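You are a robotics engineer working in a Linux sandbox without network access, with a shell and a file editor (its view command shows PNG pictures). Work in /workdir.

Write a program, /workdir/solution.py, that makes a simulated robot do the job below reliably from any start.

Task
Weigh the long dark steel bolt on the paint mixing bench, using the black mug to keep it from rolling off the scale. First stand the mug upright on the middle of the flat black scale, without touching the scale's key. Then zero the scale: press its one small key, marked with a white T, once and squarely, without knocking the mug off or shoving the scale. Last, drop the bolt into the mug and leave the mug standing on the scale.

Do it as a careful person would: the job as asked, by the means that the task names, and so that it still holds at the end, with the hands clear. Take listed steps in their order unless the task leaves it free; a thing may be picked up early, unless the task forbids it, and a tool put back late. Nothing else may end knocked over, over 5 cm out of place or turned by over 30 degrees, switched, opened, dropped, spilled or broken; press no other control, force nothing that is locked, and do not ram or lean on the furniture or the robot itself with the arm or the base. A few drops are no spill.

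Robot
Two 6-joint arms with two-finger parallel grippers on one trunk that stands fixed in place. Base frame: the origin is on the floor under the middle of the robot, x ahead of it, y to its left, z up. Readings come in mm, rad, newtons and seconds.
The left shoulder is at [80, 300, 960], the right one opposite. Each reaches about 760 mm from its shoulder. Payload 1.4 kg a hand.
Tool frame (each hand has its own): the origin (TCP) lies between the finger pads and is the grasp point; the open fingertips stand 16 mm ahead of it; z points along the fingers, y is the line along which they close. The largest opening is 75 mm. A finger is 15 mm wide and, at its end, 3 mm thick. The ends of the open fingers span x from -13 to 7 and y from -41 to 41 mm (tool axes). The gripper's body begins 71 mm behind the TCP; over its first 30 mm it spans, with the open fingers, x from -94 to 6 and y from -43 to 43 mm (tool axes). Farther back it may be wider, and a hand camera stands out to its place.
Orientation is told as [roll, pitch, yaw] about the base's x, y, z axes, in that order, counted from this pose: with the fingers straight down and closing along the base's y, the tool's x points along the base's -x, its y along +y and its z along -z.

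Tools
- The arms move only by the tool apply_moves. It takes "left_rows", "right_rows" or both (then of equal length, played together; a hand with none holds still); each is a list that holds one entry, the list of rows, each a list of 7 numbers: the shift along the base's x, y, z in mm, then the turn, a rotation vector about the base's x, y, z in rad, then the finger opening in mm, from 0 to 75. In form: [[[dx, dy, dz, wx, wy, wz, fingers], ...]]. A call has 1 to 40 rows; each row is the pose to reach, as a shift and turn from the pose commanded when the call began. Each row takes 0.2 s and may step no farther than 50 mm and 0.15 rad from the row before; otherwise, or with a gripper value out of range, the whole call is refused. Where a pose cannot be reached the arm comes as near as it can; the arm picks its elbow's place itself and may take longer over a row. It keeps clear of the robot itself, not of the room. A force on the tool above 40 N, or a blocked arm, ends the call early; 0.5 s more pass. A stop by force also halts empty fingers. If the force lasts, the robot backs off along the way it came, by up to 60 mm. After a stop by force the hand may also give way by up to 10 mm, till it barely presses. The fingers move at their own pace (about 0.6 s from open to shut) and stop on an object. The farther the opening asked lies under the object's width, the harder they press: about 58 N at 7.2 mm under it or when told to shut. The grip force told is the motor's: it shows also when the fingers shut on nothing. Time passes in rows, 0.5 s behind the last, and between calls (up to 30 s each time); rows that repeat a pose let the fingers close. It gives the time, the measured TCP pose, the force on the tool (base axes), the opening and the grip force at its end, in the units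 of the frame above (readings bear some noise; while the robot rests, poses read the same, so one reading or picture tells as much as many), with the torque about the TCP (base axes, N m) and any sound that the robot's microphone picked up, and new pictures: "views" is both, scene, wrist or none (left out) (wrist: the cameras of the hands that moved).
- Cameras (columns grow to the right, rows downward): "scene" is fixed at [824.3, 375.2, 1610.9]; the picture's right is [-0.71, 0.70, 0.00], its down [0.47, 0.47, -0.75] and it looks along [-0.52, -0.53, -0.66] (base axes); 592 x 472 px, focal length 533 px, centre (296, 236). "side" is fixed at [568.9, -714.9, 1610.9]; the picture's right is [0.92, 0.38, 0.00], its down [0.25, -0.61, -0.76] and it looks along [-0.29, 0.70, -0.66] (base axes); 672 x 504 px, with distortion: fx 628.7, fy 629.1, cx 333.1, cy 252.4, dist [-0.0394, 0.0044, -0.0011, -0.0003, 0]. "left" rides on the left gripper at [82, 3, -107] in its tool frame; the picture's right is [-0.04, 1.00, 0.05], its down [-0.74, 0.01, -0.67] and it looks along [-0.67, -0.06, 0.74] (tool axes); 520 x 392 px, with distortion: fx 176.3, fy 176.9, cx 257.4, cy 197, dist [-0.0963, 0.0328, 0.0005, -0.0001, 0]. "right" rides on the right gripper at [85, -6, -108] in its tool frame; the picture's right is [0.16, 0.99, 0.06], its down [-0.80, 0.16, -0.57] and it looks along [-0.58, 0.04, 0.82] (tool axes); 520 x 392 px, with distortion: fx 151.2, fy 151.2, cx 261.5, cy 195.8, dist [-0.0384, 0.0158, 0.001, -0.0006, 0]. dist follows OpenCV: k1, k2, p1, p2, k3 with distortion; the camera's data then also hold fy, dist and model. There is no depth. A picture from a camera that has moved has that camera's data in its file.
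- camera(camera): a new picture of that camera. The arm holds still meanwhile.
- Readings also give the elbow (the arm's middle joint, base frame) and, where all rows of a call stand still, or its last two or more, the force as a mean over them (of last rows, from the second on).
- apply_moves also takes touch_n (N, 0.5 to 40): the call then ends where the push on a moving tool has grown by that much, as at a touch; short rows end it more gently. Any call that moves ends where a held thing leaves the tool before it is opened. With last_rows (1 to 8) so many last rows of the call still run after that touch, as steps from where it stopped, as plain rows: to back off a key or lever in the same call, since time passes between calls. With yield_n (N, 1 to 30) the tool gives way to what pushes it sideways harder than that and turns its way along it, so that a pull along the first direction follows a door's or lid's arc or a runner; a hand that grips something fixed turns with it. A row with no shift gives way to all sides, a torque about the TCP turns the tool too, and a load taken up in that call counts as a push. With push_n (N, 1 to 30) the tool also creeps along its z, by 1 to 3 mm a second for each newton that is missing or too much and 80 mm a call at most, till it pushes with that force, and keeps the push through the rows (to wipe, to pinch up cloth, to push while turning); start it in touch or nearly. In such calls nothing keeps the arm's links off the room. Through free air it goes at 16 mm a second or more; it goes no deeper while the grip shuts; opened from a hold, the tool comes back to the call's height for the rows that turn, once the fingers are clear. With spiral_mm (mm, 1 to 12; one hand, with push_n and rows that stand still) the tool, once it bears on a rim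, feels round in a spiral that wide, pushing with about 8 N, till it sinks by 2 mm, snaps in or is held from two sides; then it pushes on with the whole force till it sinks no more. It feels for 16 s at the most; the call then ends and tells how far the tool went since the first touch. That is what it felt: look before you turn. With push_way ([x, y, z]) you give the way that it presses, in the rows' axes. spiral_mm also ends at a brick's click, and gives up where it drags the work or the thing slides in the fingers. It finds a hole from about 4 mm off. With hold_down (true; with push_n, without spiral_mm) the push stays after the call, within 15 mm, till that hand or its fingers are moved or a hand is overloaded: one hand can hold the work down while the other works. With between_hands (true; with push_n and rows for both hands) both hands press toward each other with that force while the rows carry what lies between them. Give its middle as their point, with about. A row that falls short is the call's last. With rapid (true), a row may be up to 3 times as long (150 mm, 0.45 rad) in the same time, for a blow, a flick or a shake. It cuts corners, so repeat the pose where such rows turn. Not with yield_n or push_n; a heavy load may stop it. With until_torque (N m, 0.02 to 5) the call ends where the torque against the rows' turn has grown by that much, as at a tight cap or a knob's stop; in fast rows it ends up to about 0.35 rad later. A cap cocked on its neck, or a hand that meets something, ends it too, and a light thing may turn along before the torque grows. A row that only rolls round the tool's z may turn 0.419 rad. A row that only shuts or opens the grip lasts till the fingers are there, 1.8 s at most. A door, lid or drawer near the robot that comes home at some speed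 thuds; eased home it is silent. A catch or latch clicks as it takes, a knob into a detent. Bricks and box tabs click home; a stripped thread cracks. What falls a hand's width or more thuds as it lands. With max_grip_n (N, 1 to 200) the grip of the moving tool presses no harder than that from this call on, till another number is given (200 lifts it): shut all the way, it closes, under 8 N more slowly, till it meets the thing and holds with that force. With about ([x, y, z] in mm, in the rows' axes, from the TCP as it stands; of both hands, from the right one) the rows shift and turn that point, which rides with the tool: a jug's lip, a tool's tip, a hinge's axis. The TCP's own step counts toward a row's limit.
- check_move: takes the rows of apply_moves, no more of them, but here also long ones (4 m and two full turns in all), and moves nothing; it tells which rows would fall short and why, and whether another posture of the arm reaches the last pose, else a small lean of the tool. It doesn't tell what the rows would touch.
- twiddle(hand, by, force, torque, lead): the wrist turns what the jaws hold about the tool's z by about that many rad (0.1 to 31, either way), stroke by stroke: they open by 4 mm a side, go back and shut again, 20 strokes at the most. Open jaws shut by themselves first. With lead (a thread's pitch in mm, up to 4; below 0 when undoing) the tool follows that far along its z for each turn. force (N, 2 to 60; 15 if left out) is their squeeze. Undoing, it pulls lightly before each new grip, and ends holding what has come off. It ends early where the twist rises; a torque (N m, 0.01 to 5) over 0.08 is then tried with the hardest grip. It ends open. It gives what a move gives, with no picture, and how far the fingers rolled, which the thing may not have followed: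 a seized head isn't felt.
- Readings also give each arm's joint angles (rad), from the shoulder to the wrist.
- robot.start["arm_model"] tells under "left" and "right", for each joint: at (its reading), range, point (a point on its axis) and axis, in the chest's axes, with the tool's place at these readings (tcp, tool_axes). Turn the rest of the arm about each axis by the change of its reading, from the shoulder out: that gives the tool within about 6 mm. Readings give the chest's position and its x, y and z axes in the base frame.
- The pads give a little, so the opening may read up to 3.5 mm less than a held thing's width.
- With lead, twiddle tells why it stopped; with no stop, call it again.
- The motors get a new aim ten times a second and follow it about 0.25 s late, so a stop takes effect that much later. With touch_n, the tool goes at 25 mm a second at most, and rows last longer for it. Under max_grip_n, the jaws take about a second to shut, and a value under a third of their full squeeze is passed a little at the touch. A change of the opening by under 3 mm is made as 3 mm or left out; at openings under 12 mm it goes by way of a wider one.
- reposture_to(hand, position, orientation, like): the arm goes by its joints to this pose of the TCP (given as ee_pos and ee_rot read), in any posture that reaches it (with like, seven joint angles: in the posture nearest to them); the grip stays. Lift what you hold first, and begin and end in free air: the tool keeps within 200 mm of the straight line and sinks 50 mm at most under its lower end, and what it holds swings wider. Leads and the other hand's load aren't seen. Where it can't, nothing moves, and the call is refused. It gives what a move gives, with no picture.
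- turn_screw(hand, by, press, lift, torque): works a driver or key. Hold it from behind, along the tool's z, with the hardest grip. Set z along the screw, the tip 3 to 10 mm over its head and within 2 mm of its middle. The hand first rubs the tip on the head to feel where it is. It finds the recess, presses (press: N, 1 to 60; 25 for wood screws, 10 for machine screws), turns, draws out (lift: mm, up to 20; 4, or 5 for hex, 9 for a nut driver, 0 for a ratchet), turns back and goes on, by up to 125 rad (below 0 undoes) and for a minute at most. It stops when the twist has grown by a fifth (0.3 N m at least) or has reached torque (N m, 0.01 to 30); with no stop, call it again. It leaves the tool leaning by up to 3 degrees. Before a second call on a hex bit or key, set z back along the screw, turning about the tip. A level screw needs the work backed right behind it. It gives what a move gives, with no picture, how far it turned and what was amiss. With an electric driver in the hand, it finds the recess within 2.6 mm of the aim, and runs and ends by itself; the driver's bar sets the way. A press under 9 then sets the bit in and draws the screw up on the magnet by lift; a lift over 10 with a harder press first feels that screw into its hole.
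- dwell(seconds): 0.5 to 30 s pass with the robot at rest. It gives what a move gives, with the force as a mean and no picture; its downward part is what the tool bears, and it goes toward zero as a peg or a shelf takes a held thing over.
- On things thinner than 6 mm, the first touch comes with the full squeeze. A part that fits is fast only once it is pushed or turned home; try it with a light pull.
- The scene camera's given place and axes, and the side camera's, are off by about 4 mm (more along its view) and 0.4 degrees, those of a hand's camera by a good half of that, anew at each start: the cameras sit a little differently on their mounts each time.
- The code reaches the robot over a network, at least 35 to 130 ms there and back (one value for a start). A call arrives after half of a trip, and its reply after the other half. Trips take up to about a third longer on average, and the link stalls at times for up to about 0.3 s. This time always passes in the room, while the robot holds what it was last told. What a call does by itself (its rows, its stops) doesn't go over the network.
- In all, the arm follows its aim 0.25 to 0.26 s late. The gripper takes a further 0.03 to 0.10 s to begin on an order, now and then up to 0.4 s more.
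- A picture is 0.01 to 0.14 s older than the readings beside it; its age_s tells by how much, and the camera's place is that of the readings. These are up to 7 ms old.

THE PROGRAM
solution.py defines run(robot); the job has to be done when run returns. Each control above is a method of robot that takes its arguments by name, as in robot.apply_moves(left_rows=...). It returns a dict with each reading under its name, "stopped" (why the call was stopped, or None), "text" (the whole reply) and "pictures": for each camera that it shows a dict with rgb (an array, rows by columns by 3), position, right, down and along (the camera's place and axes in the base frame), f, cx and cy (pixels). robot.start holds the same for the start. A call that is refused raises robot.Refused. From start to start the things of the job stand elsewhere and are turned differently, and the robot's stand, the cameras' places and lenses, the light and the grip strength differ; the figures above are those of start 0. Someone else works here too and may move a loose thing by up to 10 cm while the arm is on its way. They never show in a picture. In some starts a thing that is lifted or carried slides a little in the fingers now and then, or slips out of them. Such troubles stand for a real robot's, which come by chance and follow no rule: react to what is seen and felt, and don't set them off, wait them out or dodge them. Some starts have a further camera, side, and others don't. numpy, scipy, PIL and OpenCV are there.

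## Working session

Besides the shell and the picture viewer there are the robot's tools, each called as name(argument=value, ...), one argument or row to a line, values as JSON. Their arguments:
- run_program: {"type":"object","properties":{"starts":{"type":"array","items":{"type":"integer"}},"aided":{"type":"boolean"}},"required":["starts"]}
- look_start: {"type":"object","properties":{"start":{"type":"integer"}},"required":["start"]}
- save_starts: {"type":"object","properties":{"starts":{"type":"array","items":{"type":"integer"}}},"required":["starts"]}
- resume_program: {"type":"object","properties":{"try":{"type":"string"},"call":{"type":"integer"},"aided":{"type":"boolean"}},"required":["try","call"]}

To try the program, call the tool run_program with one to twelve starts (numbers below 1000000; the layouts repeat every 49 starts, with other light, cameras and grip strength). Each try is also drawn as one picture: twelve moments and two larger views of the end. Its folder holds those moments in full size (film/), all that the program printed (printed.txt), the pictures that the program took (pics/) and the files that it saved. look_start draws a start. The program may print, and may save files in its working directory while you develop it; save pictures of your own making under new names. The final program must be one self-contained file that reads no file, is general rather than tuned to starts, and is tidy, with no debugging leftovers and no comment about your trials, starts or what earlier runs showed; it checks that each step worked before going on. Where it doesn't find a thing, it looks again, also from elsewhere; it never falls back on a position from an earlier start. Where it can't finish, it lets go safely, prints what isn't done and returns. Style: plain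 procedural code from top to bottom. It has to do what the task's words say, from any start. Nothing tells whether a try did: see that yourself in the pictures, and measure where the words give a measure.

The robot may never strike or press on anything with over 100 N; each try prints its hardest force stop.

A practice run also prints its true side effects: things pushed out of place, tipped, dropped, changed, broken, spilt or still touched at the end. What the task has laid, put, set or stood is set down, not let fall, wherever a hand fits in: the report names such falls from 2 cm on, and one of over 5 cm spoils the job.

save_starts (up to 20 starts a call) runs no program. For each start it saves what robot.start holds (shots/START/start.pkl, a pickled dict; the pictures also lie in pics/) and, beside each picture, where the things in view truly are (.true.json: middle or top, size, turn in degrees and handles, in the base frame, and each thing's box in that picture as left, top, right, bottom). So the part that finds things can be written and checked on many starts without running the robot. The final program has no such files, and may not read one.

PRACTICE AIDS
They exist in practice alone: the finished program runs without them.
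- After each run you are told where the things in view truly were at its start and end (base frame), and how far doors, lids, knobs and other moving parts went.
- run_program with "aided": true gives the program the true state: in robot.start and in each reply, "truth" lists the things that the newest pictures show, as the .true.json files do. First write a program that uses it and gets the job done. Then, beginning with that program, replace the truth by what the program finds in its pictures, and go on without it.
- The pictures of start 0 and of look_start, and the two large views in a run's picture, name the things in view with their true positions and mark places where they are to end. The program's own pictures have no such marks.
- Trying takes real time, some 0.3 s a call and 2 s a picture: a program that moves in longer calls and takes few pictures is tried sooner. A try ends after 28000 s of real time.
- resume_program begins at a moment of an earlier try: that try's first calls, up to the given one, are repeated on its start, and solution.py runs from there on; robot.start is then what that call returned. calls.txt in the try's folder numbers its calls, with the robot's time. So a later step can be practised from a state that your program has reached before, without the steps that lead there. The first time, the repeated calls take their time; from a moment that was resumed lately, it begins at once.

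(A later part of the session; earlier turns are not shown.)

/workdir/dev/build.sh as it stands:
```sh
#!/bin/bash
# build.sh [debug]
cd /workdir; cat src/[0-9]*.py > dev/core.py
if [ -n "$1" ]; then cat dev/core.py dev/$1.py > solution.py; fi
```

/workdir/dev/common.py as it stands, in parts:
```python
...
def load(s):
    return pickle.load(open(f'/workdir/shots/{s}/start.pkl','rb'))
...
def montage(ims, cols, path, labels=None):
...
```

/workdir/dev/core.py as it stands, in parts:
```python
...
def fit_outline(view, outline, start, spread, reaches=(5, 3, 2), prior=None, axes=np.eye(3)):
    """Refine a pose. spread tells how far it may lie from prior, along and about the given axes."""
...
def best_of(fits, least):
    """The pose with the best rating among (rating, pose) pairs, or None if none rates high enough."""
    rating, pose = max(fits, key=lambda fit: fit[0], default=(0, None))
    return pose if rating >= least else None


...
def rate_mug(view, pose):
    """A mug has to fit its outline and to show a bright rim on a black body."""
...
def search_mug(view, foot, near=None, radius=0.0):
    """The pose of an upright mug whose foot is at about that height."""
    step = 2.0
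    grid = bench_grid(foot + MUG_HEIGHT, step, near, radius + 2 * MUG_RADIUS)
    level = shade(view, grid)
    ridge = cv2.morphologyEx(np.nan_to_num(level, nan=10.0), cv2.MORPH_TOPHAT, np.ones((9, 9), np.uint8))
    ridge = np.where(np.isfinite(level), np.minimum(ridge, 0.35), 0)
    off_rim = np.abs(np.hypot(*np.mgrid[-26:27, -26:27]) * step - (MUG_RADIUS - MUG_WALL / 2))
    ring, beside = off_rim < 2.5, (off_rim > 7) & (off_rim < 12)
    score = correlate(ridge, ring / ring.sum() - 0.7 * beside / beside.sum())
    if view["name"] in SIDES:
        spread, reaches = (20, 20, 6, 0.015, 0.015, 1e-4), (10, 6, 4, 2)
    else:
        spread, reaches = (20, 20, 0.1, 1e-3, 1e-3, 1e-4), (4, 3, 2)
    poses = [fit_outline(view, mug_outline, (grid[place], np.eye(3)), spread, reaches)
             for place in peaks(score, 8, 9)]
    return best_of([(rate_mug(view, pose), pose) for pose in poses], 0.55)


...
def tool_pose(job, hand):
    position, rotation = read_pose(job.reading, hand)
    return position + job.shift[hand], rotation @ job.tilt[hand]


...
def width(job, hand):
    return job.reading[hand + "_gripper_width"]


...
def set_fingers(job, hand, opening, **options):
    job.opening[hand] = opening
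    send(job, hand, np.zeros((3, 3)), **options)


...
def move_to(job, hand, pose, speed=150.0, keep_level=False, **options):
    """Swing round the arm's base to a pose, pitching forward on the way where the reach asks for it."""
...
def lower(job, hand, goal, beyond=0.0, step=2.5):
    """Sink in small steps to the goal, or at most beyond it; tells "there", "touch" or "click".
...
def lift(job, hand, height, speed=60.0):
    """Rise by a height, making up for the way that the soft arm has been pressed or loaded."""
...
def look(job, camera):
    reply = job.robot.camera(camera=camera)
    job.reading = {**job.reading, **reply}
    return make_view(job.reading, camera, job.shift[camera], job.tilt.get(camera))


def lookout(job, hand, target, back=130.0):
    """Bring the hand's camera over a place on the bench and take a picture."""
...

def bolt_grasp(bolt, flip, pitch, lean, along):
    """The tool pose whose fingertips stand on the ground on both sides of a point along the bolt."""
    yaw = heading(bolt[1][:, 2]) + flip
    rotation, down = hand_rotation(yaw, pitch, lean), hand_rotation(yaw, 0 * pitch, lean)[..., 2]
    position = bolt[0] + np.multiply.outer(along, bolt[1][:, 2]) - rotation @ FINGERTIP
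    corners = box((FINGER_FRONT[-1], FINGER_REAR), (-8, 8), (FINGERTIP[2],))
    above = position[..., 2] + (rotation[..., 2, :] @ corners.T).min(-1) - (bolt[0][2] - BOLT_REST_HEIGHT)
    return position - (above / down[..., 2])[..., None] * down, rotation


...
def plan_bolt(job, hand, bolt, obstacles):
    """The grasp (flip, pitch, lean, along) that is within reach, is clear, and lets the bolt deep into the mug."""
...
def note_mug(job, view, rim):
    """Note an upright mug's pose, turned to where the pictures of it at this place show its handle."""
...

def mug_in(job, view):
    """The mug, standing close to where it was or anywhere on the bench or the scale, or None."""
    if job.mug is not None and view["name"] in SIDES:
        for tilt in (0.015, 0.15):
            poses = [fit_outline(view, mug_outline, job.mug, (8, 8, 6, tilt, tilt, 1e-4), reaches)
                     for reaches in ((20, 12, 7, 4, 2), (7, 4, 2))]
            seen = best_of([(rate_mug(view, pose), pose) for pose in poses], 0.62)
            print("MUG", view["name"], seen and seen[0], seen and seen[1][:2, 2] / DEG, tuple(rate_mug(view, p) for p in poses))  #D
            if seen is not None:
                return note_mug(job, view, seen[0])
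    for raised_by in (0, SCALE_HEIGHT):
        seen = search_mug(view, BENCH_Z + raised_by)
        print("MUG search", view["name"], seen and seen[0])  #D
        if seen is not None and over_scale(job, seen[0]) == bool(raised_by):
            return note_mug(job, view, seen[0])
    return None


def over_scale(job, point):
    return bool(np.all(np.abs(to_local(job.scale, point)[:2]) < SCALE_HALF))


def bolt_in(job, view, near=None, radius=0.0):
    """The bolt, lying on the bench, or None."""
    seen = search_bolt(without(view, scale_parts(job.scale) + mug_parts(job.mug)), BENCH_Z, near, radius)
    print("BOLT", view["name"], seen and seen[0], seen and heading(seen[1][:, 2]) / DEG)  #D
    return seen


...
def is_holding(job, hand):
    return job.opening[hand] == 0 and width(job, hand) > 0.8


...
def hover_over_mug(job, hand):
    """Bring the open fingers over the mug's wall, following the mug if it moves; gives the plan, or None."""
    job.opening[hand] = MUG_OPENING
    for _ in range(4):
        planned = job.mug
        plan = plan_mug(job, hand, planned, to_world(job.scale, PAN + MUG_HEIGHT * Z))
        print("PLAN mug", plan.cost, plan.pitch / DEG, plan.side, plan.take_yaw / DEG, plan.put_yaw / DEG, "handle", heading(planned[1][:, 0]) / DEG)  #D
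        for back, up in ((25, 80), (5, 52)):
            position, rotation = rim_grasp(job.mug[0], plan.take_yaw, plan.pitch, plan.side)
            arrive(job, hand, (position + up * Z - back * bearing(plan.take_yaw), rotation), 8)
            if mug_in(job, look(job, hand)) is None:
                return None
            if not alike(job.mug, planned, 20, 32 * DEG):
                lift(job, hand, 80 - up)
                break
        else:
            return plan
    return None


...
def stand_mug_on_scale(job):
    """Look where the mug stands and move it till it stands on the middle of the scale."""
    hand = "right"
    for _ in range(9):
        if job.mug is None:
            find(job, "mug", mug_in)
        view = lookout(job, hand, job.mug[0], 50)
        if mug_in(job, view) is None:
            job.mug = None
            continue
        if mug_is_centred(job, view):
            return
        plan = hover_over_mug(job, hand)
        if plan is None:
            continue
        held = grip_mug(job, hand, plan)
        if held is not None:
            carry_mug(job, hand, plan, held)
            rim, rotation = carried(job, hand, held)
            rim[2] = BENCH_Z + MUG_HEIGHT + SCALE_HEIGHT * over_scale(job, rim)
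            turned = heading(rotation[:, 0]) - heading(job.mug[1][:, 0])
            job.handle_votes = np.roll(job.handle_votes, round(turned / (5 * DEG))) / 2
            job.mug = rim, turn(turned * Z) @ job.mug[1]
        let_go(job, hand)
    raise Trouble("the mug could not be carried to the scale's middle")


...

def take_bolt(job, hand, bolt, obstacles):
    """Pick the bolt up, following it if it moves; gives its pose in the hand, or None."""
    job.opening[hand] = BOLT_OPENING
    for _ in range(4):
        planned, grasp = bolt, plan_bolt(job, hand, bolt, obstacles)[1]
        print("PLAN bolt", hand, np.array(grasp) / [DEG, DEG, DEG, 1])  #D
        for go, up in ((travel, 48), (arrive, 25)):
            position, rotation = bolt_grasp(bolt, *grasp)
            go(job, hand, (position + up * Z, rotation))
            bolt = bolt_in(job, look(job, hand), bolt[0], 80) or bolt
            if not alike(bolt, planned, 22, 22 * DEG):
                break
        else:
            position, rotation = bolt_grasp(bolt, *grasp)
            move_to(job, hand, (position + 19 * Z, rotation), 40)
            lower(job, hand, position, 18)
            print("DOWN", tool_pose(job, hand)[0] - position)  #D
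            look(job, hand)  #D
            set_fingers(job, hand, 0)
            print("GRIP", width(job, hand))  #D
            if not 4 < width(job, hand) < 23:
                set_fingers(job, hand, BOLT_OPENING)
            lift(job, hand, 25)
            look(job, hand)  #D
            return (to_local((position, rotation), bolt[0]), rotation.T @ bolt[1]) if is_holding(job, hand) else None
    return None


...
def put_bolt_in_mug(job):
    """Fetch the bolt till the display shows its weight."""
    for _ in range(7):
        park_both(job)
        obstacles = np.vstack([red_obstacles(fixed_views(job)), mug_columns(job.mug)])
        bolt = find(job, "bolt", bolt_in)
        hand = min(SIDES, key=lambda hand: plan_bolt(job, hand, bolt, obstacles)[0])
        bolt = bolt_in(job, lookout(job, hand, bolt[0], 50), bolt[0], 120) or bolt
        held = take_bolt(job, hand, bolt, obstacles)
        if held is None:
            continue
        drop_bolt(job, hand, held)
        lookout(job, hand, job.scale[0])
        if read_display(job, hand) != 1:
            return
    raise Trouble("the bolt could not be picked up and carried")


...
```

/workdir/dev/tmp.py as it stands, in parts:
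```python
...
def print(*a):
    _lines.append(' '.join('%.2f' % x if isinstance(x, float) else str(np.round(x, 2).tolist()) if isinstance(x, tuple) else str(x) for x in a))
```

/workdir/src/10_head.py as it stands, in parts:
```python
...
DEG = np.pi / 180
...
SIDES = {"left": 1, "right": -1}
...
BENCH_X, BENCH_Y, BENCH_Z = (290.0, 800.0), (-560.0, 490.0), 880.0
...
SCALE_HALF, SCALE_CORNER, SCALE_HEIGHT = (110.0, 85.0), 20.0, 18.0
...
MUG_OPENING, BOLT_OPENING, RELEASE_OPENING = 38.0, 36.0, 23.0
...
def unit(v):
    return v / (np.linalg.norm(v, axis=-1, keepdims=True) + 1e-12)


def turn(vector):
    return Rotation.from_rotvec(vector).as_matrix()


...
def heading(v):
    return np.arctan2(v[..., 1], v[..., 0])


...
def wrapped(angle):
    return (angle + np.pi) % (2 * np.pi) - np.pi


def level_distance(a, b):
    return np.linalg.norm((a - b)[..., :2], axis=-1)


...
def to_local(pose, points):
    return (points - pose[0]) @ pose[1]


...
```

View /workdir/runs/007_start37/film.png

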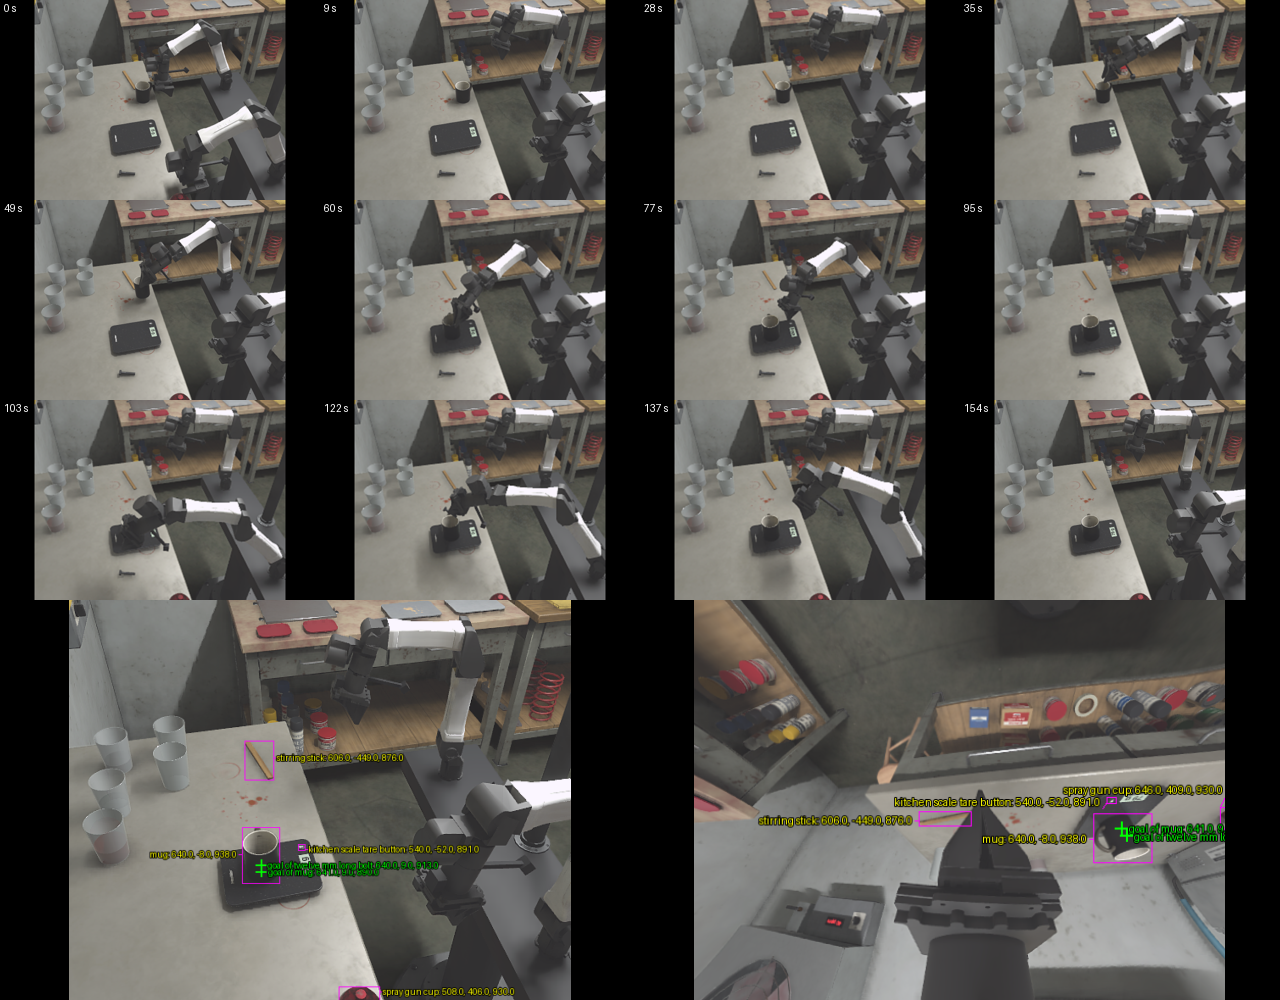

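```bash
cd /workdir/dev && cat > pics.py <<'E'
from common import *
import sys
k=float(sys.argv[1]); ims=[];lab=[]
for a in sys.argv[2:]:
    if '_' in a:
        r,s=a.split('_'); L=pickle.load(open(f'/workdir/runs/{r}_start{s}/log.pkl','rb')); continue
    a,_,z=a.partition('z')
    for n,p in L[int(a)][2]['pictures'].items():
        im=p['rgb']
        if z: 
            z=float(z); h,w=im.shape[:2]; im=im[int(h/2-h/2/z):int(h/2+h/2/z),int(w/2-w/2/z):int(w/2+w/2/z)]
        ims.append((255*(cv2.resize(im,(int(520*k),int(392*k)),interpolation=cv2.INTER_CUBIC if z else cv2.INTER_AREA)/255.)**.8).astype(np.uint8)); lab.append(s+':'+a)
montage(ims,min(len(ims),int(1700/(520*k))),'/workdir/view/a.png',lab)
E
python3 pics.py 0.8 007_17 83z2 86z2 90z2 94z2 96z2 102z2 111 130z1.5 007_27 61z1.5 88z2 98z2 101z2
```

```text
(no output)
```

View /workdir/view/a.png

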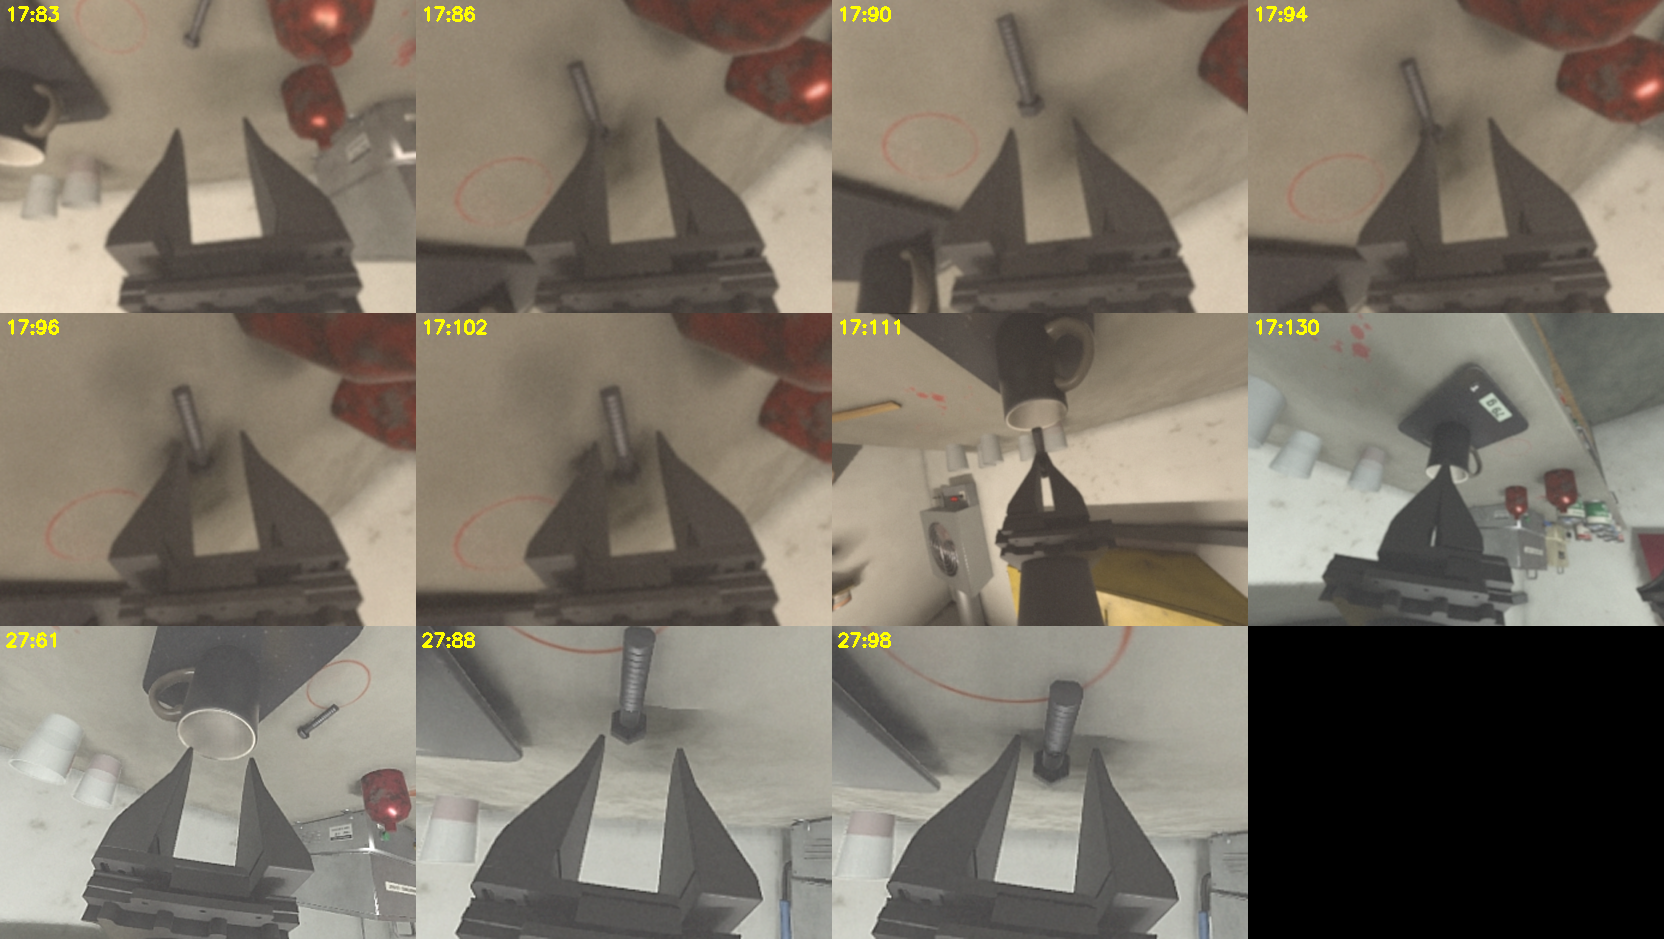

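```bash
cd /workdir && cat > dev/ed.py <<'E'
def ed(name, *pairs):
    import glob
    p=glob.glob(f'/workdir/src/{name}*')[0]; s=open(p).read()
    for a,b in zip(pairs[::2],pairs[1::2]):
        assert s.count(a)==1,(s.count(a),a)
        s=s.replace(a,b)
    open(p,'w').write(s)
def fn(name, func, text):
    import glob,re
    p=glob.glob(f'/workdir/src/{name}*')[0]; s=open(p).read()
    m=re.search(r'^def '+func+r'\(.*?(?=\n\n\n|\n*\Z)',s,re.S|re.M)
    s=s[:m.start()]+text.strip('\n')+s[m.end():]
    open(p,'w').write(s)
E
cd dev; python3 - <<'E'
from ed import *
fn('50','mug_in','''
def mug_in(job, view):
    """The mug, standing close to where it was or anywhere on the bench or the scale, or None."""
    def followed(tilt):
        if job.mug is None or view["name"] not in SIDES:
            return []
        poses = [fit_outline(view, mug_outline, job.mug, (8, 8, 6, tilt, tilt, 1e-4), reaches)
                 for reaches in ((20, 12, 7, 4, 2), (7, 4, 2))]
        return [(rate_mug(view, pose) - tilt / 2, pose) for pose in poses]

    fits = followed(0.015)
    if best_of(fits, 0.7) is None:
        fits += followed(0.15)
        for raised_by in (0, SCALE_HEIGHT):
            pose = search_mug(view, BENCH_Z + raised_by)
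            if pose is not None and over_scale(job, pose[0]) == bool(raised_by):
                fits.append((rate_mug(view, pose), pose))
    seen = best_of(fits, 0.47)
    print("MUG", view["name"], seen and seen[0], seen and seen[1][:2, 2] / DEG, tuple(f[0] for f in fits))  #D
    return seen and note_mug(job, view, seen[0])
''')
fn('50','take_bolt','''
def hover_over_bolt(job, hand, bolt, grasp):
    """Bring the open fingers over the bolt; gives its pose as seen from there, or None if it has moved."""
    for go, up in ((travel, 50), (arrive, 27)):
        position, rotation = bolt_grasp(bolt, *grasp, up)
        go(job, hand, (position, rotation))
        view = look(job, hand)
        seen = bolt_in(job, view, bolt[0], 80)
        if seen is None:
            continue
        # From so low, the picture tells the direction to the bolt much better than its distance.
        ray = unit(seen[0] - view["eye"])
        position = seen[0] + ray * np.clip((bolt[0] - seen[0]) @ ray, 7 / ray[2], -7 / ray[2])
        turned = wrapped(2 * (heading(seen[1][:, 2]) - heading(bolt[1][:, 2]))) / 2
        if level_distance(position, bolt[0]) > 22 or abs(turned) > 20 * DEG:
            return None
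        bolt = position, turn(turned * Z) @ bolt[1]
    return bolt


def grip_bolt(job, hand, bolt, grasp):
    """Sink till the fingertips touch the ground, shut them and lift; gives the bolt's pose in the hand, or None."""
    move_to(job, hand, bolt_grasp(bolt, *grasp, 19), 40)
    position, rotation = bolt_grasp(bolt, *grasp)
    lower(job, hand, position, 20)
    print("DOWN", tool_pose(job, hand)[0] - position)  #D
    look(job, hand)  #D
    set_fingers(job, hand, 0)
    print("GRIP", width(job, hand))  #D
    if not 4 < width(job, hand) < 23:
        set_fingers(job, hand, BOLT_OPENING)
    lift(job, hand, 25)
    look(job, hand)  #D
    return (to_local((position, rotation), bolt[0]), rotation.T @ bolt[1]) if is_holding(job, hand) else None
''')
ed('50','''        bolt = bolt_in(job, lookout(job, hand, bolt[0], 50), bolt[0], 120) or bolt
        held = take_bolt(job, hand, bolt, obstacles)
''','''        job.opening[hand] = BOLT_OPENING
        bolt = bolt_in(job, lookout(job, hand, bolt[0], 30), bolt[0], 120) or bolt
        _, grasp = plan_bolt(job, hand, bolt, obstacles)
        print("PLAN bolt", hand, _, np.array(grasp) / [DEG, DEG, DEG, 1])  #D
        bolt = hover_over_bolt(job, hand, bolt, grasp)
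        held = bolt and grip_bolt(job, hand, bolt, grasp)
''','''    job.opening[hand] = MUG_OPENING
    for _ in range(4):
''','''    for _ in range(4):
''','''    hand = "right"
    for _ in range(9):''','''    hand = "right"
    job.opening[hand] = MUG_OPENING
    for _ in range(9):''')
ed('45','def bolt_grasp(bolt, flip, pitch, lean, along):','def bolt_grasp(bolt, flip, pitch, lean, along, up=0.0):',
 'whose fingertips stand on the ground on both sides','whose fingertips stand up from the ground, on both sides',
 '(above / down[..., 2])','((above - up) / down[..., 2])')
ed('35','for pose in poses], 0.55)','for pose in poses], 0.52)')
E
cd ..; dev/build.sh dbg
```

```text
(no output)
```

run_program(
  starts=[0,2,9,16,18,30,31,36],
  aided=true,
)

```text
start 0: the program ran to its end; ended at 167 s after 127 calls; force stops 0; side effects: none; picture: runs/008_start0/film.png
truly, at the start (base frame, mm): mug middle [393.0, -244.0, 928.0], turned -141.0 degrees; kitchen scale pan top [475.0, -29.0, 898.0], turned -92.0 degrees; kitchen scale tare button middle [370.0, -81.0, 899.0], slid to -0.0 (shut 0.0, open 2.0); twelve mm long bolt middle [462.0, 182.0, 888.0], turned -57.0 degrees; spray gun cup middle [371.0, 398.0, 938.0], turned -61.0 degrees; stirring stick middle [401.0, -547.0, 884.0], turned -80.0 degrees; engine enamel tin middle [387.0, 520.0, 929.0], turned -105.0 degrees; spray gun cup middle [535.0, 362.0, 938.0], turned -69.0 degrees; mixing bench middle drawer middle [438.0, 252.0, 740.0], slid to 52.0 (shut 0.0, open 336.0); grommet middle [334.0, 251.0, 709.0], turned -86.0 degrees; dull hub cap middle [359.0, 366.0, 716.0], turned -88.0 degrees; gun washer start button middle [614.0, 447.0, 950.0], slid to -0.0 (shut 0.0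, open 4.0); dull hub cap middle [362.0, 500.0, 716.0], turned -88.0 degrees; mixing bench right drawer middle [471.0, -373.0, 740.0], slid to 0.0 (shut 0.0, open 336.0); engine enamel tin middle [381.0, 666.0, 929.0], turned -84.0 degrees; kitchen scale middle [457.0, -29.0, 889.0], turned -92.0 degrees
truly, at the end (base frame, mm): mug middle [470.0, -46.0, 946.0], turned -99.0 degrees; kitchen scale pan top [475.0, -29.0, 898.0], turned -92.0 degrees; kitchen scale tare button middle [370.0, -81.0, 899.0], slid to -0.0 (shut 0.0, open 2.0); twelve mm long bolt middle [475.0, -34.0, 933.0], turned -130.0 degrees; spray gun cup middle [371.0, 398.0, 938.0], turned -61.0 degrees; engine enamel tin middle [387.0, 520.0, 929.0], turned -105.0 degrees; spray gun cup middle [535.0, 362.0, 938.0], turned -69.0 degrees; stirring stick middle [401.0, -547.0, 884.0], turned -80.0 degrees; gun washer start button middle [614.0, 447.0, 950.0], slid to -0.0 (shut 0.0, open 4.0); mixing bench right drawer middle [471.0, -373.0, 740.0], slid to 0.0 (shut 0.0, open 336.0); mixing bench middle drawer middle [438.0, 252.0, 740.0], slid to 52.0 (shut 0.0, open 336.0); engine enamel tin middle [381.0, 666.0, 929.0], turned -84.0 degrees; grommet middle [334.0, 251.0, 709.0], turned -86.0 degrees; kitchen scale middle [457.0, -29.0, 889.0], turned -92.0 degrees; mixing cup middle [684.0, -399.0, 935.0], turned -113.0 degrees; mixing cup middle [641.0, -575.0, 935.0], turned -92.0 degrees
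truly, parts that move: kitchen scale tare button slides from 0 (shut) to 2 (open) mm: -0 at the start, -0 to 2 on the way, -0 at the end; mixing bench middle drawer slides from 0 (shut) to 336 (open) mm: 52 at the start, 52 to 52 on the way, 52 at the end; gun washer start button slides from 0 (shut) to 4 (open) mm: -0 at the start, -0 to -0 on the way, -0 at the end; mixing bench right drawer slides from 0 (shut) to 336 (open) mm: 0 at the start, 0 to 0 on the way, 0 at the end; gun washer air valve turns from 0 (shut) to 90 (open) degrees: -0 at the start, -0 to -0 on the way, -0 at the end

start 2: the program ran to its end; ended at 162 s after 127 calls; force stops 0; side effects: none; picture: runs/008_start2/film.png
truly, at the start (base frame, mm): mug middle [542.0, -272.0, 933.0], turned -147.0 degrees; kitchen scale pan top [578.0, -58.0, 904.0], turned -95.0 degrees; kitchen scale tare button middle [469.0, -103.0, 905.0], slid to -0.0 (shut 0.0, open 2.0); twelve mm long bolt middle [504.0, 260.0, 894.0], turned 64.0 degrees; spray gun cup middle [501.0, 352.0, 943.0], turned -108.0 degrees; stirring stick middle [477.0, -511.0, 890.0], turned -83.0 degrees; mixing bench right drawer middle [557.0, -341.0, 746.0], slid to 0.0 (shut 0.0, open 336.0); engine enamel tin middle [524.0, 496.0, 935.0], turned -109.0 degrees; spray gun cup middle [640.0, 338.0, 943.0], turned -109.0 degrees; mixing bench middle drawer middle [616.0, 279.0, 746.0], slid to 0.0 (shut 0.0, open 336.0); kitchen scale middle [560.0, -56.0, 895.0], turned -95.0 degrees; mixing cup middle [659.0, -427.0, 941.0], turned -118.0 degrees; engine enamel tin middle [527.0, 642.0, 935.0], turned -87.0 degrees
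truly, at the end (base frame, mm): mug middle [580.0, -69.0, 951.0], turned -106.0 degrees; kitchen scale pan top [578.0, -58.0, 904.0], turned -95.0 degrees; kitchen scale tare button middle [469.0, -103.0, 905.0], slid to -0.0 (shut 0.0, open 2.0); twelve mm long bolt middle [584.0, -52.0, 919.0], turned 61.0 degrees; spray gun cup middle [501.0, 352.0, 943.0], turned -108.0 degrees; stirring stick middle [477.0, -511.0, 890.0], turned -83.0 degrees; engine enamel tin middle [524.0, 496.0, 935.0], turned -109.0 degrees; spray gun cup middle [640.0, 338.0, 943.0], turned -109.0 degrees; mixing cup middle [659.0, -427.0, 941.0], turned -118.0 degrees; mixing bench right drawer middle [557.0, -341.0, 746.0], slid to 0.0 (shut 0.0, open 336.0); engine enamel tin middle [527.0, 642.0, 935.0], turned -87.0 degrees; kitchen scale middle [560.0, -56.0, 895.0], turned -95.0 degrees; mixing bench middle drawer middle [616.0, 279.0, 746.0], slid to 0.0 (shut 0.0, open 336.0)
truly, parts that move: kitchen scale tare button slides from 0 (shut) to 2 (open) mm: -0 at the start, -0 to 1.7 on the way, -0 at the end; mixing bench right drawer slides from 0 (shut) to 336 (open) mm: 0 at the start, 0 to 0 on the way, 0 at the end; mixing bench middle drawer slides from 0 (shut) to 336 (open) mm: 0 at the start, 0 to 0 on the way, 0 at the end; gun washer start button slides from 0 (shut) to 4 (open) mm: -0 at the start, -0 to -0 on the way, -0 at the end

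start 9: the program ran to its end; ended at 149 s after 122 calls; force stops 0; side effects: none; picture: runs/008_start9/film.png
truly, at the start (base frame, mm): mug middle [680.0, -261.0, 924.0], turned 77.0 degrees; kitchen scale pan top [600.0, 73.0, 895.0], turned -83.0 degrees; kitchen scale tare button middle [504.0, 6.0, 896.0], slid to -0.0 (shut 0.0, open 2.0); twelve mm long bolt middle [447.0, 308.0, 885.0], turned 71.0 degrees; spray gun cup middle [441.0, 458.0, 934.0], turned -96.0 degrees; mixing bench right drawer middle [610.0, -312.0, 737.0], slid to 0.0 (shut 0.0, open 336.0); stirring stick middle [567.0, -495.0, 881.0], turned -71.0 degrees; mixing bench middle drawer middle [538.0, 307.0, 737.0], slid to 0.0 (shut 0.0, open 336.0); spray gun cup middle [579.0, 473.0, 934.0], turned -97.0 degrees; engine enamel tin middle [433.0, 603.0, 926.0], turned -97.0 degrees; kitchen scale middle [583.0, 70.0, 886.0], turned -83.0 degrees; gun washer start button middle [632.0, 519.0, 947.0], slid to -0.0 (shut 0.0, open 4.0); mixing cup middle [801.0, -246.0, 932.0], turned -83.0 degrees
truly, at the end (base frame, mm): mug middle [603.0, 93.0, 942.0], turned 80.0 degrees; kitchen scale pan top [600.0, 73.0, 895.0], turned -83.0 degrees; kitchen scale tare button middle [504.0, 6.0, 896.0], slid to -0.0 (shut 0.0, open 2.0); twelve mm long bolt middle [599.0, 76.0, 913.0], turned 65.0 degrees; spray gun cup middle [441.0, 458.0, 934.0], turned -96.0 degrees; engine enamel tin middle [433.0, 603.0, 926.0], turned -97.0 degrees; spray gun cup middle [579.0, 473.0, 934.0], turned -97.0 degrees; stirring stick middle [567.0, -495.0, 881.0], turned -71.0 degrees; gun washer start button middle [632.0, 519.0, 947.0], slid to -0.0 (shut 0.0, open 4.0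); mixing bench middle drawer middle [538.0, 307.0, 737.0], slid to 0.0 (shut 0.0, open 336.0); kitchen scale middle [583.0, 70.0, 886.0], turned -83.0 degrees; mixing bench right drawer middle [610.0, -312.0, 737.0], slid to 0.0 (shut 0.0, open 336.0)
truly, parts that move: kitchen scale tare button slides from 0 (shut) to 2 (open) mm: -0 at the start, -0 to 2 on the way, -0 at the end; mixing bench right drawer slides from 0 (shut) to 336 (open) mm: 0 at the start, 0 to 0 on the way, 0 at the end; mixing bench middle drawer slides from 0 (shut) to 336 (open) mm: 0 at the start, 0 to 0 on the way, 0 at the end; gun washer start button slides from 0 (shut) to 4 (open) mm: -0 at the start, -0 to -0 on the way, -0 at the end; gun washer air valve turns from 0 (shut) to 90 (open) degrees: -0 at the start, -0 to -0 on the way, -0 at the end

start 16: the program ran to its end; ended at 187 s after 132 calls; force stops 0; side effects: none; picture: runs/008_start16/film.png
truly, at the start (base frame, mm): mug middle [430.0, -146.0, 937.0], turned -138.0 degrees; kitchen scale pan top [504.0, 120.0, 907.0], turned -88.0 degrees; kitchen scale tare button middle [402.0, 61.0, 908.0], slid to -0.0 (shut 0.0, open 2.0); twelve mm long bolt middle [455.0, 359.0, 898.0], turned 143.0 degrees; spray gun cup middle [373.0, 515.0, 947.0], turned -100.0 degrees; stirring stick middle [468.0, -465.0, 893.0], turned -76.0 degrees; mixing bench right drawer middle [525.0, -286.0, 750.0], slid to 0.0 (shut 0.0, open 336.0); engine enamel tin middle [378.0, 660.0, 938.0], turned -101.0 degrees; spray gun cup middle [513.0, 520.0, 947.0], turned -101.0 degrees; engine enamel tin middle [361.0, 807.0, 938.0], turned -80.0 degrees; mixing cup middle [678.0, -214.0, 945.0], turned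 -88.0 degrees; gun washer start button middle [612.0, 541.0, 959.0], slid to -0.0 (shut 0.0, open 4.0); mixing bench middle drawer middle [501.0, 337.0, 750.0], slid to 0.0 (shut 0.0, open 336.0); mixing cup middle [706.0, -413.0, 945.0], turned -88.0 degrees; gun washer air valve middle [578.0, 717.0, 949.0], turned to -0.0 degrees (shut 0.0, open 90.0); kitchen scale middle [486.0, 119.0, 898.0], turned -88.0 degrees
truly, at the end (base frame, mm): mug middle [504.0, 108.0, 955.0], turned -104.0 degrees; kitchen scale pan top [504.0, 120.0, 907.0], turned -88.0 degrees; kitchen scale tare button middle [402.0, 61.0, 908.0], slid to -0.0 (shut 0.0, open 2.0); twelve mm long bolt middle [507.0, 126.0, 922.0], turned 59.0 degrees; spray gun cup middle [373.0, 515.0, 947.0], turned -100.0 degrees; stirring stick middle [468.0, -465.0, 893.0], turned -76.0 degrees; spray gun cup middle [513.0, 520.0, 947.0], turned -101.0 degrees; kitchen scale middle [486.0, 119.0, 898.0], turned -88.0 degrees; engine enamel tin middle [378.0, 660.0, 938.0], turned -101.0 degrees; mixing bench middle drawer middle [501.0, 337.0, 750.0], slid to 0.0 (shut 0.0, open 336.0); gun washer start button middle [612.0, 541.0, 959.0], slid to -0.0 (shut 0.0, open 4.0); mixing bench right drawer middle [525.0, -286.0, 750.0], slid to 0.0 (shut 0.0, open 336.0); mixing cup middle [678.0, -214.0, 945.0], turned -88.0 degrees; mixing cup middle [706.0, -413.0, 945.0], turned -88.0 degrees
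truly, parts that move: kitchen scale tare button slides from 0 (shut) to 2 (open) mm: -0 at the start, -0 to 0.7 on the way, -0 at the end; mixing bench right drawer slides from 0 (shut) to 336 (open) mm: 0 at the start, 0 to 0 on the way, 0 at the end; gun washer start button slides from 0 (shut) to 4 (open) mm: -0 at the start, -0 to -0 on the way, -0 at the end; mixing bench middle drawer slides from 0 (shut) to 336 (open) mm: 0 at the start, 0 to 0 on the way, 0 at the end; gun washer air valve turns from 0 (shut) to 90 (open) degrees: -0 at the start, -0 to -0 on the way, -0 at the end; gun washer lid turns from 0 (shut) to 88 (open) degrees: -0 at the start, -0 to -0 on the way, -0 at the end

start 18: the program ran to its end; ended at 168 s after 126 calls; force stops 0; side effects: none; picture: runs/008_start18/film.png
truly, at the start (base frame, mm): mug middle [473.0, -264.0, 927.0], turned -108.0 degrees; kitchen scale pan top [487.0, -77.0, 898.0], turned -92.0 degrees; kitchen scale tare button middle [381.0, -128.0, 899.0], slid to -0.0 (shut 0.0, open 2.0); twelve mm long bolt middle [395.0, 83.0, 888.0], turned -17.0 degrees; spray gun cup middle [412.0, 342.0, 937.0], turned -87.0 degrees; engine enamel tin middle [404.0, 473.0, 929.0], turned -106.0 degrees; spray gun cup middle [528.0, 322.0, 937.0], turned -106.0 degrees; stirring stick middle [405.0, -581.0, 884.0], turned -80.0 degrees; mixing bench middle drawer middle [467.0, 266.0, 740.0], slid to 40.1 (shut 0.0, open 336.0); engine enamel tin middle [399.0, 619.0, 929.0], turned -84.0 degrees; gun washer start button middle [633.0, 460.0, 950.0], slid to -0.0 (shut 0.0, open 4.0); mixing bench right drawer middle [482.0, -358.0, 740.0], slid to 0.0 (shut 0.0, open 336.0); mixing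 cup middle [649.0, -455.0, 935.0], turned -130.0 degrees; kitchen scale middle [469.0, -76.0, 889.0], turned -92.0 degrees
truly, at the end (base frame, mm): mug middle [481.0, -92.0, 945.0], turned -104.0 degrees; kitchen scale pan top [487.0, -77.0, 898.0], turned -92.0 degrees; kitchen scale tare button middle [381.0, -128.0, 899.0], slid to -0.0 (shut 0.0, open 2.0); twelve mm long bolt middle [484.0, -72.0, 937.0], turned -127.0 degrees; spray gun cup middle [412.0, 342.0, 937.0], turned -87.0 degrees; engine enamel tin middle [404.0, 473.0, 929.0], turned -106.0 degrees; spray gun cup middle [528.0, 322.0, 937.0], turned -106.0 degrees; stirring stick middle [405.0, -581.0, 884.0], turned -80.0 degrees; kitchen scale middle [469.0, -76.0, 889.0], turned -92.0 degrees; gun washer start button middle [633.0, 460.0, 950.0], slid to -0.0 (shut 0.0, open 4.0); mixing bench right drawer middle [482.0, -358.0, 740.0], slid to 0.0 (shut 0.0, open 336.0); mixing bench middle drawer middle [467.0, 266.0, 740.0], slid to 40.1 (shut 0.0, open 336.0); mixing cup middle [649.0, -455.0, 935.0], turned -130.0 degrees; gun washer air valve middle [612.0, 638.0, 940.0], turned to -0.0 degrees (shut 0.0, open 90.0)
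truly, parts that move: kitchen scale tare button slides from 0 (shut) to 2 (open) mm: -0 at the start, -0 to 1.9 on the way, -0 at the end; mixing bench middle drawer slides from 0 (shut) to 336 (open) mm: 40.1 at the start, 40.1 to 40.1 on the way, 40.1 at the end; gun washer start button slides from 0 (shut) to 4 (open) mm: -0 at the start, -0 to -0 on the way, -0 at the end; mixing bench right drawer slides from 0 (shut) to 336 (open) mm: 0 at the start, 0 to 0 on the way, 0 at the end; gun washer air valve turns from 0 (shut) to 90 (open) degrees: -0 at the start, -0 to -0 on the way, -0 at the end

start 30: the program ran to its end; ended at 134 s after 101 calls; force stops 0; side effects: none; picture: runs/008_start30/film.png
truly, at the start (base frame, mm): mug middle [624.0, -123.0, 928.0], turned 26.0 degrees; kitchen scale pan top [574.0, 64.0, 898.0], turned -86.0 degrees; kitchen scale tare button middle [475.0, 2.0, 899.0], slid to -0.0 (shut 0.0, open 2.0); twelve mm long bolt middle [502.0, 221.0, 888.0], turned 25.0 degrees; indicator lens middle [394.0, -242.0, 715.0], turned -98.0 degrees; mixing bench right drawer middle [488.0, -327.0, 740.0], slid to 64.4 (shut 0.0, open 336.0); mixing bench middle drawer middle [506.0, 300.0, 740.0], slid to 0.0 (shut 0.0, open 336.0); stirring stick middle [517.0, -463.0, 884.0], turned -63.0 degrees; indicator lens middle [501.0, -231.0, 715.0], turned -89.0 degrees; spray gun cup middle [452.0, 475.0, 938.0], turned -93.0 degrees; trim clip middle [436.0, -118.0, 712.0], turned -98.0 degrees; trim clip middle [350.0, -57.0, 712.0], turned -87.0 degrees; kitchen scale middle [556.0, 63.0, 889.0], turned -86.0 degrees; trim clip middle [426.0, -53.0, 712.0], turned -99.0 degrees; spray gun cup middle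 [571.0, 435.0, 938.0], turned -122.0 degrees; engine enamel tin middle [494.0, 588.0, 929.0], turned -128.0 degrees
truly, at the end (base frame, mm): mug middle [591.0, 93.0, 946.0], turned 71.0 degrees; kitchen scale pan top [574.0, 64.0, 898.0], turned -86.0 degrees; kitchen scale tare button middle [475.0, 2.0, 899.0], slid to -0.0 (shut 0.0, open 2.0); twelve mm long bolt middle [502.0, 221.0, 888.0], turned 25.0 degrees; spray gun cup middle [452.0, 475.0, 938.0], turned -93.0 degrees; spray gun cup middle [571.0, 435.0, 938.0], turned -122.0 degrees; stirring stick middle [517.0, -463.0, 884.0], turned -63.0 degrees; engine enamel tin middle [494.0, 588.0, 929.0], turned -128.0 degrees; gun washer start button middle [609.0, 508.0, 950.0], slid to -0.0 (shut 0.0, open 4.0); mixing bench right drawer middle [488.0, -327.0, 740.0], slid to 64.4 (shut 0.0, open 336.0); indicator lens middle [394.0, -242.0, 715.0], turned -98.0 degrees; mixing bench middle drawer middle [506.0, 300.0, 740.0], slid to 0.0 (shut 0.0, open 336.0); kitchen scale middle [556.0, 63.0, 889.0], turned -86.0 degrees; engine enamel tin middle [408.0, 746.0, 929.0], turned -78.0 degrees; mixing cup middle [731.0, -256.0, 935.0], turned -111.0 degrees; gun washer air valve middle [568.0, 683.0, 940.0], turned to -0.0 degrees (shut 0.0, open 90.0)
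truly, parts that move: kitchen scale tare button slides from 0 (shut) to 2 (open) mm: -0 at the start, -0 to -0 on the way, -0 at the end; mixing bench right drawer slides from 0 (shut) to 336 (open) mm: 64.4 at the start, 64.4 to 64.4 on the way, 64.4 at the end; mixing bench middle drawer slides from 0 (shut) to 336 (open) mm: 0 at the start, 0 to 0 on the way, 0 at the end; gun washer start button slides from 0 (shut) to 4 (open) mm: -0 at the start, -0 to -0 on the way, -0 at the end; gun washer air valve turns from 0 (shut) to 90 (open) degrees: -0 at the start, -0 to -0 on the way, -0 at the end
Not done: stand the mug on the scale; zero the scale; drop the bolt into the mug; see that the mug still stands on the scale. Reason: the mug could not be carried to the scale's middle.

start 31: the program ran to its end; ended at 154 s after 122 calls; force stops 0; side effects: none; picture: runs/008_start31/film.png
truly, at the start (base frame, mm): mug middle [546.0, -350.0, 926.0], turned 34.0 degrees; kitchen scale pan top [504.0, -167.0, 897.0], turned -95.0 degrees; kitchen scale tare button middle [396.0, -213.0, 898.0], slid to -0.0 (shut 0.0, open 2.0); twelve mm long bolt middle [421.0, -27.0, 887.0], turned -148.0 degrees; spray gun cup middle [420.0, 266.0, 936.0], turned -70.0 degrees; engine enamel tin middle [480.0, 376.0, 928.0], turned -107.0 degrees; spray gun cup middle [508.0, 204.0, 936.0], turned -147.0 degrees; stirring stick middle [426.0, -563.0, 883.0], turned -135.0 degrees; engine enamel tin middle [446.0, 532.0, 928.0], turned -87.0 degrees; mixing bench middle drawer middle [546.0, 259.0, 739.0], slid to 0.0 (shut 0.0, open 336.0); mixing bench right drawer middle [452.0, -359.0, 739.0], slid to 42.4 (shut 0.0, open 336.0); indicator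 lens middle [373.0, -260.0, 714.0], turned -107.0 degrees; gun washer start button middle [680.0, 449.0, 949.0], slid to -0.0 (shut 0.0, open 4.0); kitchen scale middle [486.0, -165.0, 888.0], turned -95.0 degrees; underseal tin middle [462.0, 683.0, 928.0], turned -109.0 degrees; mixing cup middle [667.0, -456.0, 934.0], turned -75.0 degrees
truly, at the end (base frame, mm): mug middle [516.0, -153.0, 944.0], turned 53.0 degrees; kitchen scale pan top [504.0, -167.0, 897.0], turned -95.0 degrees; kitchen scale tare button middle [396.0, -213.0, 898.0], slid to -0.0 (shut 0.0, open 2.0); twelve mm long bolt middle [483.0, -174.0, 936.0], turned -94.0 degrees; spray gun cup middle [420.0, 266.0, 936.0], turned -70.0 degrees; engine enamel tin middle [480.0, 376.0, 928.0], turned -107.0 degrees; engine enamel tin middle [446.0, 532.0, 928.0], turned -87.0 degrees; spray gun cup middle [508.0, 204.0, 936.0], turned -147.0 degrees; kitchen scale middle [486.0, -165.0, 888.0], turned -95.0 degrees; stirring stick middle [426.0, -563.0, 883.0], turned -135.0 degrees; mixing bench right drawer middle [452.0, -359.0, 739.0], slid to 42.4 (shut 0.0, open 336.0); mixing cup middle [667.0, -456.0, 934.0], turned -75.0 degrees; underseal tin middle [462.0, 683.0, 928.0], turned -109.0 degrees; gun washer start button middle [680.0, 449.0, 949.0], slid to -0.0 (shut 0.0, open 4.0); mixing bench middle drawer middle [546.0, 259.0, 739.0], slid to 0.0 (shut 0.0, open 336.0)
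truly, parts that move: kitchen scale tare button slides from 0 (shut) to 2 (open) mm: -0 at the start, -0 to 2 on the way, -0 at the end; mixing bench middle drawer slides from 0 (shut) to 336 (open) mm: 0 at the start, 0 to 0 on the way, 0 at the end; mixing bench right drawer slides from 0 (shut) to 336 (open) mm: 42.4 at the start, 42.4 to 42.4 on the way, 42.4 at the end; gun washer start button slides from 0 (shut) to 4 (open) mm: -0 at the start, -0 to -0 on the way, -0 at the end

start 36: the program ran to its end; ended at 119 s after 94 calls; force stops 0; side effects: none; picture: runs/008_start36/film.png
truly, at the start (base frame, mm): mug middle [527.0, -388.0, 920.0], turned -26.0 degrees; kitchen scale pan top [514.0, -196.0, 890.0], turned -96.0 degrees; kitchen scale tare button middle [405.0, -239.0, 892.0], slid to -0.0 (shut 0.0, open 2.0); twelve mm long bolt middle [494.0, -17.0, 881.0], turned -122.0 degrees; spray gun cup middle [445.0, 215.0, 930.0], turned -109.0 degrees; engine enamel tin middle [471.0, 358.0, 921.0], turned -110.0 degrees; stirring stick middle [391.0, -555.0, 876.0], turned -80.0 degrees; engine enamel tin middle [476.0, 505.0, 921.0], turned -88.0 degrees; mixing bench middle drawer middle [531.0, 169.0, 733.0], slid to 30.3 (shut 0.0, open 336.0); spray gun cup middle [606.0, 143.0, 930.0], turned -77.0 degrees; mixing bench right drawer middle [491.0, -454.0, 733.0], slid to 0.0 (shut 0.0, open 336.0); gun washer start button middle [701.0, 351.0, 942.0], slid to -0.0 (shut 0.0, open 4.0); underseal tin middle [497.0, 654.0, 921.0], turned -110.0 degrees; mixing cup middle [596.0, -498.0, 928.0], turned -59.0 degrees
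truly, at the end (base frame, mm): mug middle [525.0, -195.0, 938.0], turned -11.0 degrees; kitchen scale pan top [514.0, -196.0, 890.0], turned -96.0 degrees; kitchen scale tare button middle [405.0, -239.0, 892.0], slid to -0.0 (shut 0.0, open 2.0); twelve mm long bolt middle [494.0, -17.0, 881.0], turned -122.0 degrees; engine enamel tin middle [471.0, 358.0, 921.0], turned -110.0 degrees; spray gun cup middle [445.0, 215.0, 930.0], turned -109.0 degrees; engine enamel tin middle [476.0, 505.0, 921.0], turned -88.0 degrees; stirring stick middle [391.0, -555.0, 876.0], turned -80.0 degrees; kitchen scale middle [496.0, -194.0, 881.0], turned -96.0 degrees; mixing cup middle [596.0, -498.0, 928.0], turned -59.0 degrees; mixing bench right drawer middle [491.0, -454.0, 733.0], slid to 0.0 (shut 0.0, open 336.0); spray gun cup middle [606.0, 143.0, 930.0], turned -77.0 degrees; gun washer start button middle [701.0, 351.0, 942.0], slid to -0.0 (shut 0.0, open 4.0); mixing bench middle drawer middle [531.0, 169.0, 733.0], slid to 30.3 (shut 0.0, open 336.0)
truly, parts that move: kitchen scale tare button slides from 0 (shut) to 2 (open) mm: -0 at the start, -0 to -0 on the way, -0 at the end; mixing bench middle drawer slides from 0 (shut) to 336 (open) mm: 30.3 at the start, 30.3 to 30.3 on the way, 30.3 at the end; mixing bench right drawer slides from 0 (shut) to 336 (open) mm: 0 at the start, 0 to 0 on the way, 0 at the end; gun washer start button slides from 0 (shut) to 4 (open) mm: -0 at the start, -0 to -0 on the way, -0 at the end; gun washer air valve turns from 0 (shut) to 90 (open) degrees: -0 at the start, -0 to -0 on the way, -0 at the end
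Not done: stand the mug on the scale; zero the scale; drop the bolt into the mug; see that the mug still stands on the scale. Reason: the mug could not be carried to the scale's middle.
```

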